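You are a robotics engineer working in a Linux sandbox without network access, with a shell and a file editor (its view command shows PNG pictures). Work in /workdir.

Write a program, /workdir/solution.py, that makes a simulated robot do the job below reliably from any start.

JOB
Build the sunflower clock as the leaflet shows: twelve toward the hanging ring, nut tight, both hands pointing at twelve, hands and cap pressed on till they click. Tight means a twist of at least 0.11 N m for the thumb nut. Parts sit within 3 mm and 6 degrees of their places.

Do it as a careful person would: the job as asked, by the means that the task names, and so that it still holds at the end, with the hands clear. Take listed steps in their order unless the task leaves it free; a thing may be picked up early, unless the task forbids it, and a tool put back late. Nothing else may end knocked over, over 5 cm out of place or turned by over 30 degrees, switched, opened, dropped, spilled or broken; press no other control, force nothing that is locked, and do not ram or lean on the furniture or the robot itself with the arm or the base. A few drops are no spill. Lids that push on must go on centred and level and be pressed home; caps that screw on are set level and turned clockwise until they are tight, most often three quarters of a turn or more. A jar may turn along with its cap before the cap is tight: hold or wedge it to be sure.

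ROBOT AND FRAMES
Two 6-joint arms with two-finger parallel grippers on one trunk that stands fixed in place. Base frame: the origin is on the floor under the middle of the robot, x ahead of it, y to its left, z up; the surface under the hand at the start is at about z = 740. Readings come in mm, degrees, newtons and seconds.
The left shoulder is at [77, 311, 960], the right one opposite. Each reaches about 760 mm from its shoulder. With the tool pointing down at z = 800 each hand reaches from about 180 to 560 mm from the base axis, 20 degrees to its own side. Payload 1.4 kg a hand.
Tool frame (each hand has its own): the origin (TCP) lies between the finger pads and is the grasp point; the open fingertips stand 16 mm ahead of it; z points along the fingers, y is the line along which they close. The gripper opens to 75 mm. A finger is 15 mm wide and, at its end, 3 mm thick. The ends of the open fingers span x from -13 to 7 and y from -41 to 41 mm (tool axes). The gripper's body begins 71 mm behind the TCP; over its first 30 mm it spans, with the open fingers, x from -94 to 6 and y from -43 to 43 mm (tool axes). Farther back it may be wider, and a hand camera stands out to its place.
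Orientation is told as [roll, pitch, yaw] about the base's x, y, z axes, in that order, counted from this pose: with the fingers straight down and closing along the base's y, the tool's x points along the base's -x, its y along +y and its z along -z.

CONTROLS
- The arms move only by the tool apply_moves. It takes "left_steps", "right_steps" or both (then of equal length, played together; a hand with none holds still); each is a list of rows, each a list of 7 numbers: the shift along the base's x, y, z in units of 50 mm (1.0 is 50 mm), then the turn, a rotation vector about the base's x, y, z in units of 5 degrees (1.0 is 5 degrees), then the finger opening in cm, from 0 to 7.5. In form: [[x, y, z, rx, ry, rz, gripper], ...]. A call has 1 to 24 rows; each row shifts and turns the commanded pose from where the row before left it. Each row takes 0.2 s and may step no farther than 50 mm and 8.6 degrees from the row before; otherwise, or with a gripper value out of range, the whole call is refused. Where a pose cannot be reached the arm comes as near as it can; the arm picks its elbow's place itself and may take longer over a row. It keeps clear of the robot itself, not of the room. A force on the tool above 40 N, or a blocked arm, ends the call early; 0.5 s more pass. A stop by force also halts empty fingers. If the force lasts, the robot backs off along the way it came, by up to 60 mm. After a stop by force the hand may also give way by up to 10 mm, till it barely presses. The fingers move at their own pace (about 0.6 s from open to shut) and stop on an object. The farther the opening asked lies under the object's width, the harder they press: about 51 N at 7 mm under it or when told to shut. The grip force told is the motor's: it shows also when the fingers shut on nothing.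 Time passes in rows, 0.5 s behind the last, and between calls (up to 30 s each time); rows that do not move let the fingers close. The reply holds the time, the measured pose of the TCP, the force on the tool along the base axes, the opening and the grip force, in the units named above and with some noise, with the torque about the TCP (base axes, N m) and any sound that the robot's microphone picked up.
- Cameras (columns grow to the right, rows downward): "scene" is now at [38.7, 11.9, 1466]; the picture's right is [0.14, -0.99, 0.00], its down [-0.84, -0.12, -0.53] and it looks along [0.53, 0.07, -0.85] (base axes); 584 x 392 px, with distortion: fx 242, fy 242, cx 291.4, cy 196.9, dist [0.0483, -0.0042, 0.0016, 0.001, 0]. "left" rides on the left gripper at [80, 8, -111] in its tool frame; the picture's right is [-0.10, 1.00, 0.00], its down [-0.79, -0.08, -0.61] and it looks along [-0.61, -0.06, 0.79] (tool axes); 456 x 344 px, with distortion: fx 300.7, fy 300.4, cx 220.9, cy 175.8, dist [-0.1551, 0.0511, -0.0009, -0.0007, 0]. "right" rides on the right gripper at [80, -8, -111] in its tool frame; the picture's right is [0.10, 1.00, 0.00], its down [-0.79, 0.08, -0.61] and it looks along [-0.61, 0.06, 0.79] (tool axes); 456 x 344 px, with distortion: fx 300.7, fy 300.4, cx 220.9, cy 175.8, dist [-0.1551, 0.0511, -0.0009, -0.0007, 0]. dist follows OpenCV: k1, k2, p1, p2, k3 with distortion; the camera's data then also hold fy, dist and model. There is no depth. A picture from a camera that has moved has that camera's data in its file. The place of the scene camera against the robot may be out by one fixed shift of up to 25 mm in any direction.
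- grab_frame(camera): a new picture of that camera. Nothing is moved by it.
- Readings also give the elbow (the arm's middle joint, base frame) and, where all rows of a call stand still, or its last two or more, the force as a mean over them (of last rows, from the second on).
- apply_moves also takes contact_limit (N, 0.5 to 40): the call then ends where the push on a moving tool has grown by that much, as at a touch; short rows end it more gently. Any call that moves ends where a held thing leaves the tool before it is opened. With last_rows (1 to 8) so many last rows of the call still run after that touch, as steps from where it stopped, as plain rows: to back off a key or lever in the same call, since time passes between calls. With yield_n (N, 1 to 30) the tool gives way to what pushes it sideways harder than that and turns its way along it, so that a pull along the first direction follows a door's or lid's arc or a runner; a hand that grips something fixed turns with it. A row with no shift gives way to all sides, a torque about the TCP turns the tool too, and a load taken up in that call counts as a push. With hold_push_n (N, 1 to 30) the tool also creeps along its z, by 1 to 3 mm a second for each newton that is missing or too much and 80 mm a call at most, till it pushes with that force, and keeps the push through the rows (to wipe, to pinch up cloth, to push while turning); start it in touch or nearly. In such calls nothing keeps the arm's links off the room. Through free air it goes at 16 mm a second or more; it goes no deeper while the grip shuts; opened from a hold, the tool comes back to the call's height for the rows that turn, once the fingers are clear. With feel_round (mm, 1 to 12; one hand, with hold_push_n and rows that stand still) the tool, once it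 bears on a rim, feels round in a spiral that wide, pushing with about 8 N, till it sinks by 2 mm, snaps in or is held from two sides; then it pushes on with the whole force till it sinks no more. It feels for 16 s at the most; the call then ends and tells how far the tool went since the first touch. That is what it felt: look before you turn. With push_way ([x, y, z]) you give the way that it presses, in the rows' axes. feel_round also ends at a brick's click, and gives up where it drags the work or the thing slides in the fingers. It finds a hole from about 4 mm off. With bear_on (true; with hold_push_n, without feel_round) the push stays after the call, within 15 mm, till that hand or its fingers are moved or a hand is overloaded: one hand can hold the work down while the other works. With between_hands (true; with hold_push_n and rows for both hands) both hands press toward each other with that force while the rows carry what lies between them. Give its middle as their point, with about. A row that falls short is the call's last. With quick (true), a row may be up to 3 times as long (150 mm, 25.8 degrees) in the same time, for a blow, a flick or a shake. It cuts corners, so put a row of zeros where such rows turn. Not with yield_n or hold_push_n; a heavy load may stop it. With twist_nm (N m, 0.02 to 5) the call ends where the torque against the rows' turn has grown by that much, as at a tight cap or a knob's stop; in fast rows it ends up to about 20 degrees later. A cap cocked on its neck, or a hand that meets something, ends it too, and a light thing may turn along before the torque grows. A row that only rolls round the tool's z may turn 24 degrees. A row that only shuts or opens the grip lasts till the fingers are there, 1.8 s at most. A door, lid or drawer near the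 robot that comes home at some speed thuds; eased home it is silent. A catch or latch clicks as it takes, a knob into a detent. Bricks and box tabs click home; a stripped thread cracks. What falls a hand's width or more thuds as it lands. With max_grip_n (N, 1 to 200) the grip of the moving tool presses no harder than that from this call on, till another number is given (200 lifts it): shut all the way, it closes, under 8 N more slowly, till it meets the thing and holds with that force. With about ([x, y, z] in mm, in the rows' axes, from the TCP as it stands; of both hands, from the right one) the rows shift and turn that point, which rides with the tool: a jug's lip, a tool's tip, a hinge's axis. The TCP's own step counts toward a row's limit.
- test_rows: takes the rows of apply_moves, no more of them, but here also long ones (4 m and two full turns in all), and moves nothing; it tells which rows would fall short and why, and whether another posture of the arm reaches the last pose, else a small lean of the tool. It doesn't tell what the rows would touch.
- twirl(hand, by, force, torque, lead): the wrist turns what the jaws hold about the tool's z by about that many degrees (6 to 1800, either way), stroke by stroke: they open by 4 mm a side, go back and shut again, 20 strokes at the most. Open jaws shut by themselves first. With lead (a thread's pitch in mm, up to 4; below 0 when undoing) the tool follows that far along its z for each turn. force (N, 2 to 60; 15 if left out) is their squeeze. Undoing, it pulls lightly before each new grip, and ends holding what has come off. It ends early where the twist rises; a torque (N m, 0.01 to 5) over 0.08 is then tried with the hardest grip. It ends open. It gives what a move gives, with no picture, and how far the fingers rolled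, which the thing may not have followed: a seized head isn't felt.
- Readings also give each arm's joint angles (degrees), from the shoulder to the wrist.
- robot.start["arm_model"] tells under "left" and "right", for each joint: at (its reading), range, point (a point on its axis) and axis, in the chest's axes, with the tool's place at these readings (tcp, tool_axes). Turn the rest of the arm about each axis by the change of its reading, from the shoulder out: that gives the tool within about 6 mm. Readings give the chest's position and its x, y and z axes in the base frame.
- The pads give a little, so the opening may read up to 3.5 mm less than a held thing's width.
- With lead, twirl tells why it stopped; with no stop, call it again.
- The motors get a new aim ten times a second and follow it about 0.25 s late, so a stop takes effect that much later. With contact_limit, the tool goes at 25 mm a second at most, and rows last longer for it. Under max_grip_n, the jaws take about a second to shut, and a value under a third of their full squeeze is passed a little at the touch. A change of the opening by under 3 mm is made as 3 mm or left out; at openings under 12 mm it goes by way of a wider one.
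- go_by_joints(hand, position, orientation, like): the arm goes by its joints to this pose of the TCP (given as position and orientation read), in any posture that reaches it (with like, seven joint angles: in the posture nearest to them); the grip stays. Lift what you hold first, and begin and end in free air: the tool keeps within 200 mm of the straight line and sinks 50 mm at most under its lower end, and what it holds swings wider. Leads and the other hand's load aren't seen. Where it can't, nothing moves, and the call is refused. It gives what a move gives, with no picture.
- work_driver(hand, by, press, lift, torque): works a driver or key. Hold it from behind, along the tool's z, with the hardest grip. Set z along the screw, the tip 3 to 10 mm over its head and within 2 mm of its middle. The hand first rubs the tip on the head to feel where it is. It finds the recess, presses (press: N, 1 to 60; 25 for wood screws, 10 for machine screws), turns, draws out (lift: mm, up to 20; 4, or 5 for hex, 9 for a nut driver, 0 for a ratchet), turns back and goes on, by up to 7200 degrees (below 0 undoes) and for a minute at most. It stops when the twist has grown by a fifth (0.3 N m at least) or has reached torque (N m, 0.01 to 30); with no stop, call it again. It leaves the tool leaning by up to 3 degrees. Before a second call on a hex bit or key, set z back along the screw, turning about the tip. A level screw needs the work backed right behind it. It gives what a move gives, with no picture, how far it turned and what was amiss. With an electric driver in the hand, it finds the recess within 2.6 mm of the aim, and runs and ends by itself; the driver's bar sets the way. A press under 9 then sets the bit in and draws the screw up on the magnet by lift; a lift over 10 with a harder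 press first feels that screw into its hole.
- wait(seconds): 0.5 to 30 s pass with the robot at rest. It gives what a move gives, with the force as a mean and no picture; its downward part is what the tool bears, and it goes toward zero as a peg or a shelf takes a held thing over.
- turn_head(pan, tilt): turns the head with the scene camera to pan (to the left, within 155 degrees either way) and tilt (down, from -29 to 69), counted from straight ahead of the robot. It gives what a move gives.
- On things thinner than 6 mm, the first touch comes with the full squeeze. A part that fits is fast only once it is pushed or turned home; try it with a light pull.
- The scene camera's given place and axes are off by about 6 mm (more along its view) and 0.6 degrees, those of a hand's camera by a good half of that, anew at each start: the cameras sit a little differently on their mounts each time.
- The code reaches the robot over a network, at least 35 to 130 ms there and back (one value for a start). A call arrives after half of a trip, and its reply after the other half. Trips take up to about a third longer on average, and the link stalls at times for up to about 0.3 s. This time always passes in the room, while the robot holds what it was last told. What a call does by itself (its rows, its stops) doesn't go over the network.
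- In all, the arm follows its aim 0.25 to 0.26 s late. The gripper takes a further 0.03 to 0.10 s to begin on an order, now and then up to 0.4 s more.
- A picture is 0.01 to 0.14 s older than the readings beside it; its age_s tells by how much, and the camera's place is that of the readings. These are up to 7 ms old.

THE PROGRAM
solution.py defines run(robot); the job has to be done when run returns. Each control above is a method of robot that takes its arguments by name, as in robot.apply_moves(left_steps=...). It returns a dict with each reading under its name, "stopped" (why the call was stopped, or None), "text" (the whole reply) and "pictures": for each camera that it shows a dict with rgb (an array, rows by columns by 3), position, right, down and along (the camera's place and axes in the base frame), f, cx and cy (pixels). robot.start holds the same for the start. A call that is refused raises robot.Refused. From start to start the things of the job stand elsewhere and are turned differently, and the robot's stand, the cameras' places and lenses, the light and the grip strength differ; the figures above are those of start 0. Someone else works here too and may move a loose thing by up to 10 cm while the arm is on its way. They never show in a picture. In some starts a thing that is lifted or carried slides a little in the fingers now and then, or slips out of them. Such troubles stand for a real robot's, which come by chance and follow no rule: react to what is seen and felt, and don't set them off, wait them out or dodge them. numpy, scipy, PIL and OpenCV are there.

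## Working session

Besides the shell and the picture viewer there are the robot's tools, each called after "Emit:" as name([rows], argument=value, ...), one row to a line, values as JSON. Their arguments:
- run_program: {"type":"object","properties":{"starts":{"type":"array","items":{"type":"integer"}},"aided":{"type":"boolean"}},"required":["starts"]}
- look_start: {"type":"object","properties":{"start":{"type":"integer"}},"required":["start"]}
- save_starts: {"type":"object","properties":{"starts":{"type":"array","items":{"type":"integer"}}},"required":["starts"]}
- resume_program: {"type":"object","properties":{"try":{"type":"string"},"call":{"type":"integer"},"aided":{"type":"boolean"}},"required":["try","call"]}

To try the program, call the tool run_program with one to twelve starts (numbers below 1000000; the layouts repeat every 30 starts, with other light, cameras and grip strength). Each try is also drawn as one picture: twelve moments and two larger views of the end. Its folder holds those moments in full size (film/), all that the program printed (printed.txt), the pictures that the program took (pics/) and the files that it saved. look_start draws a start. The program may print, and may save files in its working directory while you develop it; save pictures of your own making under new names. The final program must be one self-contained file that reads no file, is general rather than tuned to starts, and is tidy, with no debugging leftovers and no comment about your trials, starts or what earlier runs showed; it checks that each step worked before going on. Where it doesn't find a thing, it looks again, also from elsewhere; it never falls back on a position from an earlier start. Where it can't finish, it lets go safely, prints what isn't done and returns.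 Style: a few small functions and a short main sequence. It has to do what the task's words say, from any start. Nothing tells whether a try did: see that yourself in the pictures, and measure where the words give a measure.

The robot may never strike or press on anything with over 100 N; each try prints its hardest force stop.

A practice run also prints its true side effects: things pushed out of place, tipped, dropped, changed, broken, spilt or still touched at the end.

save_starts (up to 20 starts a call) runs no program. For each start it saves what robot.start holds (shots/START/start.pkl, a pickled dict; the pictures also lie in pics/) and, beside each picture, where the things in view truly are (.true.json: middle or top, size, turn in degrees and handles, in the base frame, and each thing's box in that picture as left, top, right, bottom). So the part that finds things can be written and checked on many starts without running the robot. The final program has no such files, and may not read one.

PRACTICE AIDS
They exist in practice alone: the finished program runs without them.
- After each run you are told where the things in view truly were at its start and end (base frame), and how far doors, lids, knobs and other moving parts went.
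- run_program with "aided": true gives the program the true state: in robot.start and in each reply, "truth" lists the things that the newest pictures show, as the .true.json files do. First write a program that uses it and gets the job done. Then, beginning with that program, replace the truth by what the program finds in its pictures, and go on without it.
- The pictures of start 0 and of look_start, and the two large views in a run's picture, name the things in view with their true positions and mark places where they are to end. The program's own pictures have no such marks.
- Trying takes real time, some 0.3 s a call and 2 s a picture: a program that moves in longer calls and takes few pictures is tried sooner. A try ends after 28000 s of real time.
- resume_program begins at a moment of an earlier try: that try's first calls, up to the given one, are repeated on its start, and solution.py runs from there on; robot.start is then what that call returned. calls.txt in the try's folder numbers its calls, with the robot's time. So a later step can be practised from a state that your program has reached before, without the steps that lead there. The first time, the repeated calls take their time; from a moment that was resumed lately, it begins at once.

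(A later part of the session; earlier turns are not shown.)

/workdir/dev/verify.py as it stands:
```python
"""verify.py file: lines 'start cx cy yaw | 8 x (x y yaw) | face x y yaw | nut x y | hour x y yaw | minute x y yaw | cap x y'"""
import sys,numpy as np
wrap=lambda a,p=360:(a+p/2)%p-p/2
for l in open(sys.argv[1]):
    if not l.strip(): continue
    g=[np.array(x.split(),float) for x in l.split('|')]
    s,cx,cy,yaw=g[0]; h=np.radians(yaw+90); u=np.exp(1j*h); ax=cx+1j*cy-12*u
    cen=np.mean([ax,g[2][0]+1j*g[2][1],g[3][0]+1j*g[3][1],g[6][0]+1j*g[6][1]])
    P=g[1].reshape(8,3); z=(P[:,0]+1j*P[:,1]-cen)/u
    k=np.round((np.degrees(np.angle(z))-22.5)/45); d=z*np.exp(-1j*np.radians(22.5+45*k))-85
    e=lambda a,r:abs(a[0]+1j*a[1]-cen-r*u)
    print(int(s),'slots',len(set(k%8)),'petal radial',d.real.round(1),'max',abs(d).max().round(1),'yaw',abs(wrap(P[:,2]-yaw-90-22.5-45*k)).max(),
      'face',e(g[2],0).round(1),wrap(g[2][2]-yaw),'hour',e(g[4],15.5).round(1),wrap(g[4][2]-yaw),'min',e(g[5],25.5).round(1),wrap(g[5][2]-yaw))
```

```bash
cd /workdir && cp /tmp/final062.py solution.py && echo "2010 442 40 -89|511 76 24 513 8 -21 462 124 69 349 72 157 466 -42 -66 397 -44 -111 394 121 113 350 6 -158|430 40 -88|430 39|445 40 -89|455 41 -89|430 40" > /tmp/v63.txt && python3 dev/verify.py /tmp/v63.txt; grep -v "edge\|stroke" runs/063_start2010/say.txt | cut -c1-190 | head -120
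```

```text
2010 slots 8 petal radial [3.8 3.8 5.2 2.2 4.3 5.  3.9 1.8] max 5.3 yaw 1.5 face 0.3 1.0 hour 0.5 0.0 min 1.0 0.0
[714 873s] set_nut 
[714 873s] gather 
[718 879s] survey missing ['thumb nut'] tray [533.2 108.8 749.    0.1] clock [420.2  45.7 774.    2.6] hour hand[ 428.1 -228.9  749.4    7. ] minute hand[ 539.  -253.7  749.2    0.9] cap[432
[721 885s] survey missing ['thumb nut'] tray [533.2 108.8 749.    0.1] clock [420.2  45.7 774.    2.6] hour hand[ 428.1 -228.9  749.4    7. ] minute hand[ 539.  -253.7  749.2    0.9] cap[432
[724 890s] survey missing [] tray [533.2 108.8 749.    0.1] clock [420.2  45.7 774.    2.6] hour hand[ 428.1 -228.9  749.4    7. ] minute hand[ 539.  -253.7  749.2    0.9] cap[432.5 359.8 74
[724 890s] fetch  rim[474.  442.8 748.4 139.2] [420.3  45.5 802.    2.6]
[727 897s]   located rim[474.3 443.  746.9 145.6] tilt 0.06 
[727 897s]   -> move L tool[470.9 445.3 764.  -34.4] lean 22 to[ 475.   438.8  749.  -150. ]
[727 897s] lift  rim[474.3 443.  746.9 145.6] L [470.9 445.3 764.  145.6]
[729 902s]   sight rim[474.9 441.7 747.  145.8] 1.0
[735 908s]   picked at [-3.  -5.7  3.2] w 26.3 F [-4.5 -1.3  7.6]
[736 908s]   hold [ 6.3  1.1 16.4] d [ 0.8 -6.7 -0.5 -2.4  0.1 -5.5] share 0.77 at [478.  448.3 747.9 140.3] tilt 2.38 
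[737 910s] set_down L [ 475.   438.8  749.  -150. ]
[746 929s]   located rim[ 478.6  436.3  747.5 -145.2] tilt 0.16 
[746 929s]   -> move L tool[475.2 434.  764.7  34.8] lean 22 to[ 475.   438.8  749.  -150. ]
[746 929s] lift  rim[ 478.6  436.3  747.5 -145.2] L [ 475.2  434.   764.7 -145.2]
[748 934s]   sight rim[ 479.8  436.5  747.2 -145.6] 0.97
[754 940s]   picked at [-4.6 -2.1  2.7] w 27.0 F [-6.5 -1.   8.1]
[755 940s]   hold [ 8.1 -0.5 15.9] d [ 1.1 -1.6 -0.7  1.1  0.2  2.8] share 0.87 at [ 478.   436.8  747.2 -142.8] tilt 1.32 
[756 942s] set_down L [ 475.   438.8  749.  -150. ]
[764 955s]   located rim[473.9 446.  746.5  26.9] tilt 0.1 
[764 955s]   -> move L tool[470.2 444.1 763.6  26.9] lean 22 to[ 475.   438.8  749.  -150. ]
[764 955s] lift  rim[ 473.9  446.   746.5 -153.1] L [ 470.2  444.1  763.6 -153.1]
[766 959s]   sight rim[ 473.4  448.6  747.  -153.2] 0.95
[773 966s]   picked at [-4.6  3.1  3. ] w 26.3 F [-5.6 -2.5  8.5]
[774 966s]   hold [ 8.4 -0.4 15.9] d [ 1.3  3.4 -0.8  0.5  0.3  1.1] share 0.97 at [ 474.3  444.7  747.2 -152.1] tilt 0.61 
[775 968s] set_down L [ 475.   438.8  749.  -150. ]
[783 981s]   located rim[476.7 447.9 747.   30.5] tilt 0.06 
[783 981s]   -> move L tool[470.4 444.2 763.7  30.5] lean 34 to[478.5 440.7 753.4 -75. ]
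[783 981s] lift  rim[ 476.7  447.9  747.  -149.5] L [ 470.4  444.2  763.7 -149.5]
[785 985s]   sight rim[ 477.1  450.5  747.3 -150.1] 0.91
[791 992s]   picked at [-9.3  1.5  3.8] w 26.3 F [-5.3 -2.2  7.8]
[792 992s]   hold [12.6 -0.4 12.5] d [ 1.3  2.  -1.   0.   0.   0. ] share 0.91 at [ 477.6  447.8  747.4 -150. ] tilt 0.17 
[793 993s] set_down L [478.5 440.7 753.4 -75. ]
[803 1019s]   located thumb nut[480.5 459.8 748.6   0.1] tilt 0.03 
[806 1026s]   located thumb nut[480.9 458.7 746.6  15. ] tilt 0.09 
[806 1026s]   -> set L tool[479.7 459.6 765.4  15.1] lean 10 to[420.3  45.5 802.  -42.4]
[806 1026s] lift  thumb nut[480.5 459.8 748.6  15.1] L [ 479.7  459.6  765.4 -164.9]
[808 1030s]   sight thumb nut[481.2 457.7 746.8  15.1] 0.94
[816 1038s]   picked at [-2.3  2.9  2.8] w 26.3 F [-2.4 -0.4  6.3]
[817 1038s]   hold [-0.3  0.2 17.1] d [ 0.1  3.2 -0.1 -0.1  0.3  0.6] share 0.8 at [480.4 460.6 748.6  15.7] tilt 0.44 
[818 1040s] approach  L [ -0.   0.  28. -45.]
[822 1049s]   hold [-0.6  0.1 17.4] d [ 0.4 -0.1 -0.2 -0.   0.4 -0. ] share 0.73 at [420.4  46.6 859.7 -42.6] tilt 2.77 
[822 1049s]   clock [420.3  44.3 773.2   2.3] d [ 0.  -1.4 -0.8 -0.2 -0.1 -0.4] tilt 0.14 share 0.75 
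[822 1049s]   dial None clock [420.3  44.3 773.2   2.3]
[822 1049s]   errors [ 0.2 -0.1  0.4  1.5  0.8 -2.7  0.3  0.7  0.2] clock [420.4  44.2 773.2   2.3] tilt 0.1
[822 1049s]   located clock back[420.4  44.2 773.2   2.3] tilt 0.1 
[823 1051s] insert  L [ -0.   0.  28. -45.] ((38 1.20) (11.70 0.60))
[832 1056s]   lower -> True
[854 1072s]   lower -> True
[854 1072s] mount  L [ 0.  0. 28.  0.]
[856 1076s] tuck_in_petals 
[856 1076s] strays 
[859 1079s]   clock [420.6  45.5 774.    2.5] d [ 0.8  0.7  0.8  0.3 -0.   0.1] tilt 0.16 share 0.7 
[859 1079s]   seated False petal [ 2.3  1.5 -0.1 -0.7  0.7  1.3] share 1.0 
[859 1079s]   seated True petal [ 0.5  0.4 -0.1 -1.   0.3  0.1] share 1.0 
[859 1079s]   seated True petal [-0.9 -0.7 -0.2  0.4  0.2  0.4] share 0.9 
[859 1079s]   seated True petal [ 0.6 -0.3 -0.1  1.5  0.1  0.9] share 1.0 
[859 1079s]   seated True petal [ 0.4 -0.2 -0.1  0.1  0.7 -1. ] share 0.98 
[859 1079s]   seated True petal [-0.3  0.   0.   0.8  0.9 -0.1] share 0.94 
[859 1079s]   seated True petal [-0.7 -0.   0.   0.3  0.4  1. ] share 0.88 
[859 1079s]   seated True petal [-0.8  1.3 -0.7 -1.5  0.1  0.8] share 0.96 
[859 1079s]   seated True face [ 0.6 -0.5 -0.6  0.1  0.1  0.3] share 0.9 
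[864 1089s]   clock [419.2  44.3 772.6   2.9] d [-1.5 -1.1 -1.5 -0.5 -0.   0.3] tilt 0.42 share 0.78 
[864 1089s]   seated False petal [ 1.4  1.6 -0.5 -0.4  0.3  1.4] share 0.82 
[864 1089s] shift  petal[455.6 -32.5 773.1 -64.6] [451.3 -23.5 773.  -64.6]
[867 1094s]   located petal[458.6 -32.6 771.4 -63.6] tilt 0.69 
[867 1094s]   -> set R tool[462.4 -40.4 788.3 116.5] lean 9 to[451.3 -23.5 773.  -64.6]
[869 1097s]   sight petal[459.1 -34.2 773.  -64.9] 0.72
[878 1108s]   picked at [ 7.7  0.5 -4.1] w 43.6 F [-4.4 -2.7  7.2]
[881 1112s]    push 0 False z 3.58 lag [ 0.2 -0.   0.3 -0.3  0.3 -0.1] F [-0.1  0.3 -0.2]
[884 1115s]   clock [419.6  46.2 774.7   3. ] d [0.5 1.9 2.1 0.6 0.  0.1] tilt 0.19 share 0.73 
[884 1115s] strays 
[890 1127s]   clock [419.9  45.5 773.1   2.8] d [ 0.3 -0.7 -1.6  0.   0.2 -0.2] tilt 0.36 share 0.74 
[890 1127s]   seated True petal [ 0.2  0.6 -0.4 -0.4  0.6  0.6] share 1.0 
[890 1127s]   seated True petal [ 0.7  0.2 -0.1 -0.9  0.5 -0.9] share 0.8 
[890 1127s]   seated True petal [-1.  -0.8  0.2 -0.4  0.3 -0. ] share 1.0 
[890 1127s]   seated True petal [ 0.7 -0.6 -0.1  1.1  0.4  0.4] share 0.88 
[890 1127s]   seated True petal [ 0.3 -0.6 -0.2  0.   0.7 -1.1] share 0.97 
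[890 1127s]   seated True petal [-0.3 -0.   0.   0.9  1.  -0.2] share 0.95 
[890 1127s]   seated True petal [-0.6 -0.1 -0.2  0.1  0.3  0.6] share 0.79 
[890 1127s]   seated True petal [-0.7  0.9 -0.6 -1.3  0.2  0.5] share 0.83 
[890 1127s]   seated True face [ 0.5 -0.1 -0.9 -0.  -0.   0. ] share 0.89 
[890 1127s] tighten_nut  L
[893 1134s]   dial None clock [421.6  43.4 772.8   2.5]
[893 1134s]   errors [ 0.2 -0.1  0.4  1.5  0.8 -2.7  0.2  0.7  0.2] clock [421.6  43.5 772.8   2.5] tilt 0.09
[893 1134s]   located clock back[421.6  43.5 772.8   2.5] tilt 0.09 
[909 1160s]    >> apply_moves left hand out of reach, approached as far as the arm can: row 1 (row 1: the arm can't take that pose from this posture; short by 0.0 mm and 3.0 degrees)
[937 1201s]    >> apply_moves left hand out of reach, approached as far as the arm can: row 1 (row 1: the arm can't take that pose from this posture; short by 0.0 mm and 3.0 degrees)
[1091 1440s]    >> apply_moves left hand out of reach, approached as far as the arm can: row 1 (row 1: the arm can't take that pose from this posture; short by 0.0 mm and 3.0 degrees)
[1148 1531s]    >> apply_moves left hand out of reach, approached as far as the arm can: row 1 (row 1: the arm can't take that pose from this posture; short by 0.0 mm and 3.0 degrees)
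[1219 1644s]    >> apply_moves left hand out of reach, approached as far as the arm can: row 1 (row 1: the arm can't take that pose from this posture; short by 0.0 mm and 3.0 degrees)
[1317 1798s]   MISSED in tighten_nut the nut did not get tight
[1317 1798s] free_hand  L
[1319 1801s] free_hand  R
[1324 1808s]   clock [424.5  46.3 774.    2.7] d [ 0.5  4.1 -0.5  0.4  0.2  0.2] tilt 0.27 share 0.69 
[1324 1808s] tighten_nut  L
[1327 1814s]   dial None clock [424.4  42.5 772.8   2.2]
[1327 1814s]   errors [ 0.2 -0.1  0.4  1.5  0.8 -2.7  0.2  0.7  0.3] clock [424.4  42.6 772.8   2.2] tilt 0.05
[1327 1814s]   located clock back[424.4  42.6 772.8   2.2] tilt 0.05 
[1356 1860s]    >> apply_moves left hand out of reach, approached as far as the arm can: row 1 (row 1: the arm can't take that pose from this posture; short by 0.0 mm and 3.0 degrees)
[1411 1946s]    >> apply_moves left hand out of reach, approached as far as the arm can: row 1 (row 1: the arm can't take that pose from this posture; short by 0.0 mm and 3.0 degrees)
[1424 1966s]    >> apply_moves left hand out of reach, approached as far as the arm can: row 1 (row 1: the arm can't take that pose from this posture; short by 0.0 mm and 3.0 degrees)
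[1455 2013s]    >> apply_moves left hand out of reach, approached as far as the arm can: row 1 (row 1: the arm can't take that pose from this posture; short by 0.0 mm and 3.0 degrees)
[1483 2054s]    >> apply_moves left hand out of reach, approached as far as the arm can: row 1 (row 1: the arm can't take that pose from this posture; short by 0.0 mm and 3.0 degrees)
[1498 2077s]    >> apply_moves left hand out of reach, approached as far as the arm can: row 1 (row 1: the arm can't take that pose from this posture; short by 0.0 mm and 3.0 degrees)
[1520 2112s]    >> apply_moves left hand out of reach, approached as far as the arm can: row 1 (row 1: the arm can't take that pose from this posture; short by 0.0 mm and 3.0 degrees)
[1549 2155s]    >> apply_moves left hand out of reach, approached as far as the arm can: row 1 (row 1: the arm can't take that pose from this posture; short by 0.0 mm and 3.0 degrees)
[1562 2175s]    >> apply_moves left hand out of reach, approached as far as the arm can: row 1 (row 1: the arm can't take that pose from this posture; short by 0.0 mm and 3.0 degrees)
[1610 2245s]    >> apply_moves left hand out of reach, approached as far as the arm can: row 1 (row 1: the arm can't take that pose from this posture; short by 0.0 mm and 3.0 degrees)
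[1638 2288s]    >> apply_moves left hand out of reach, approached as far as the arm can: row 1 (row 1: the arm can't take that pose from this posture; short by 0.0 mm and 3.0 degrees)
[1663 2329s]    >> apply_moves left hand out of reach, approached as far as the arm can: row 1 (row 1: the arm can't take that pose from this posture; short by 0.0 mm and 3.0 degrees)
[1692 2372s]    >> apply_moves left hand out of reach, approached as far as the arm can: row 1 (row 1: the arm can't take that pose from this posture; short by 0.0 mm and 3.0 degrees)
[1723 2419s]    >> apply_moves left hand out of reach, approached as far as the arm can: row 1 (row 1: the arm can't take that pose from this posture; short by 0.0 mm and 3.0 degrees)
[1739 2442s]   MISSED in tighten_nut the nut did not get tight
[1739 2442s] free_hand  L
[1741 2445s] free_hand  R
[1749 2459s]   clock [426.3  41.7 772.2   2.4] d [-2.4  1.9 -2.8 -0.3  0.2  0.2] tilt 0.57 share 0.82 
[1749 2459s] tighten_nut  L
[1755 2472s]   dial None clock [429.2  42.7 773.    2.1]
```

View /workdir/runs/063_start2010/film.png

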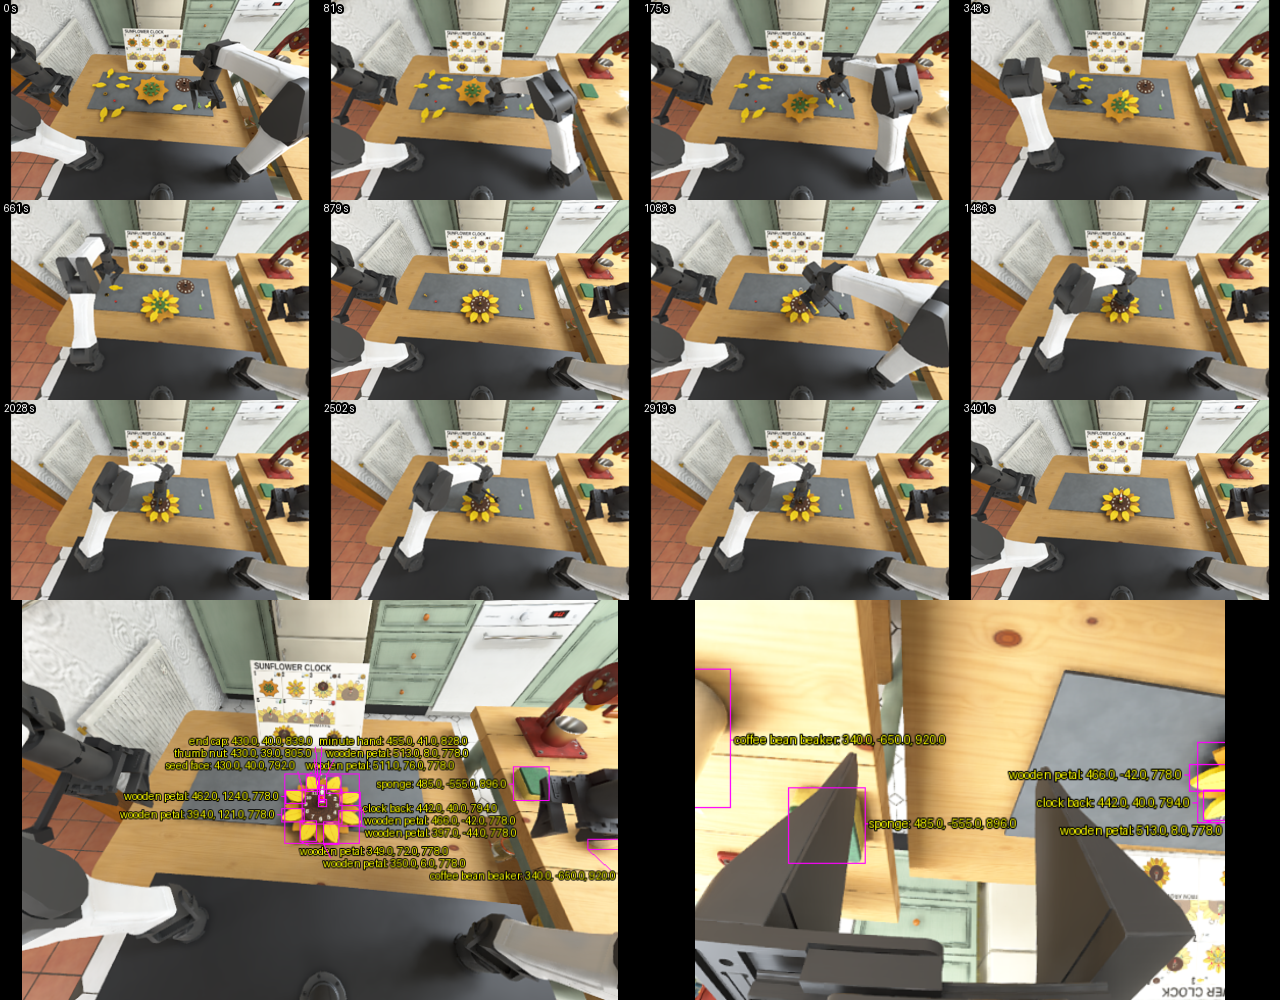

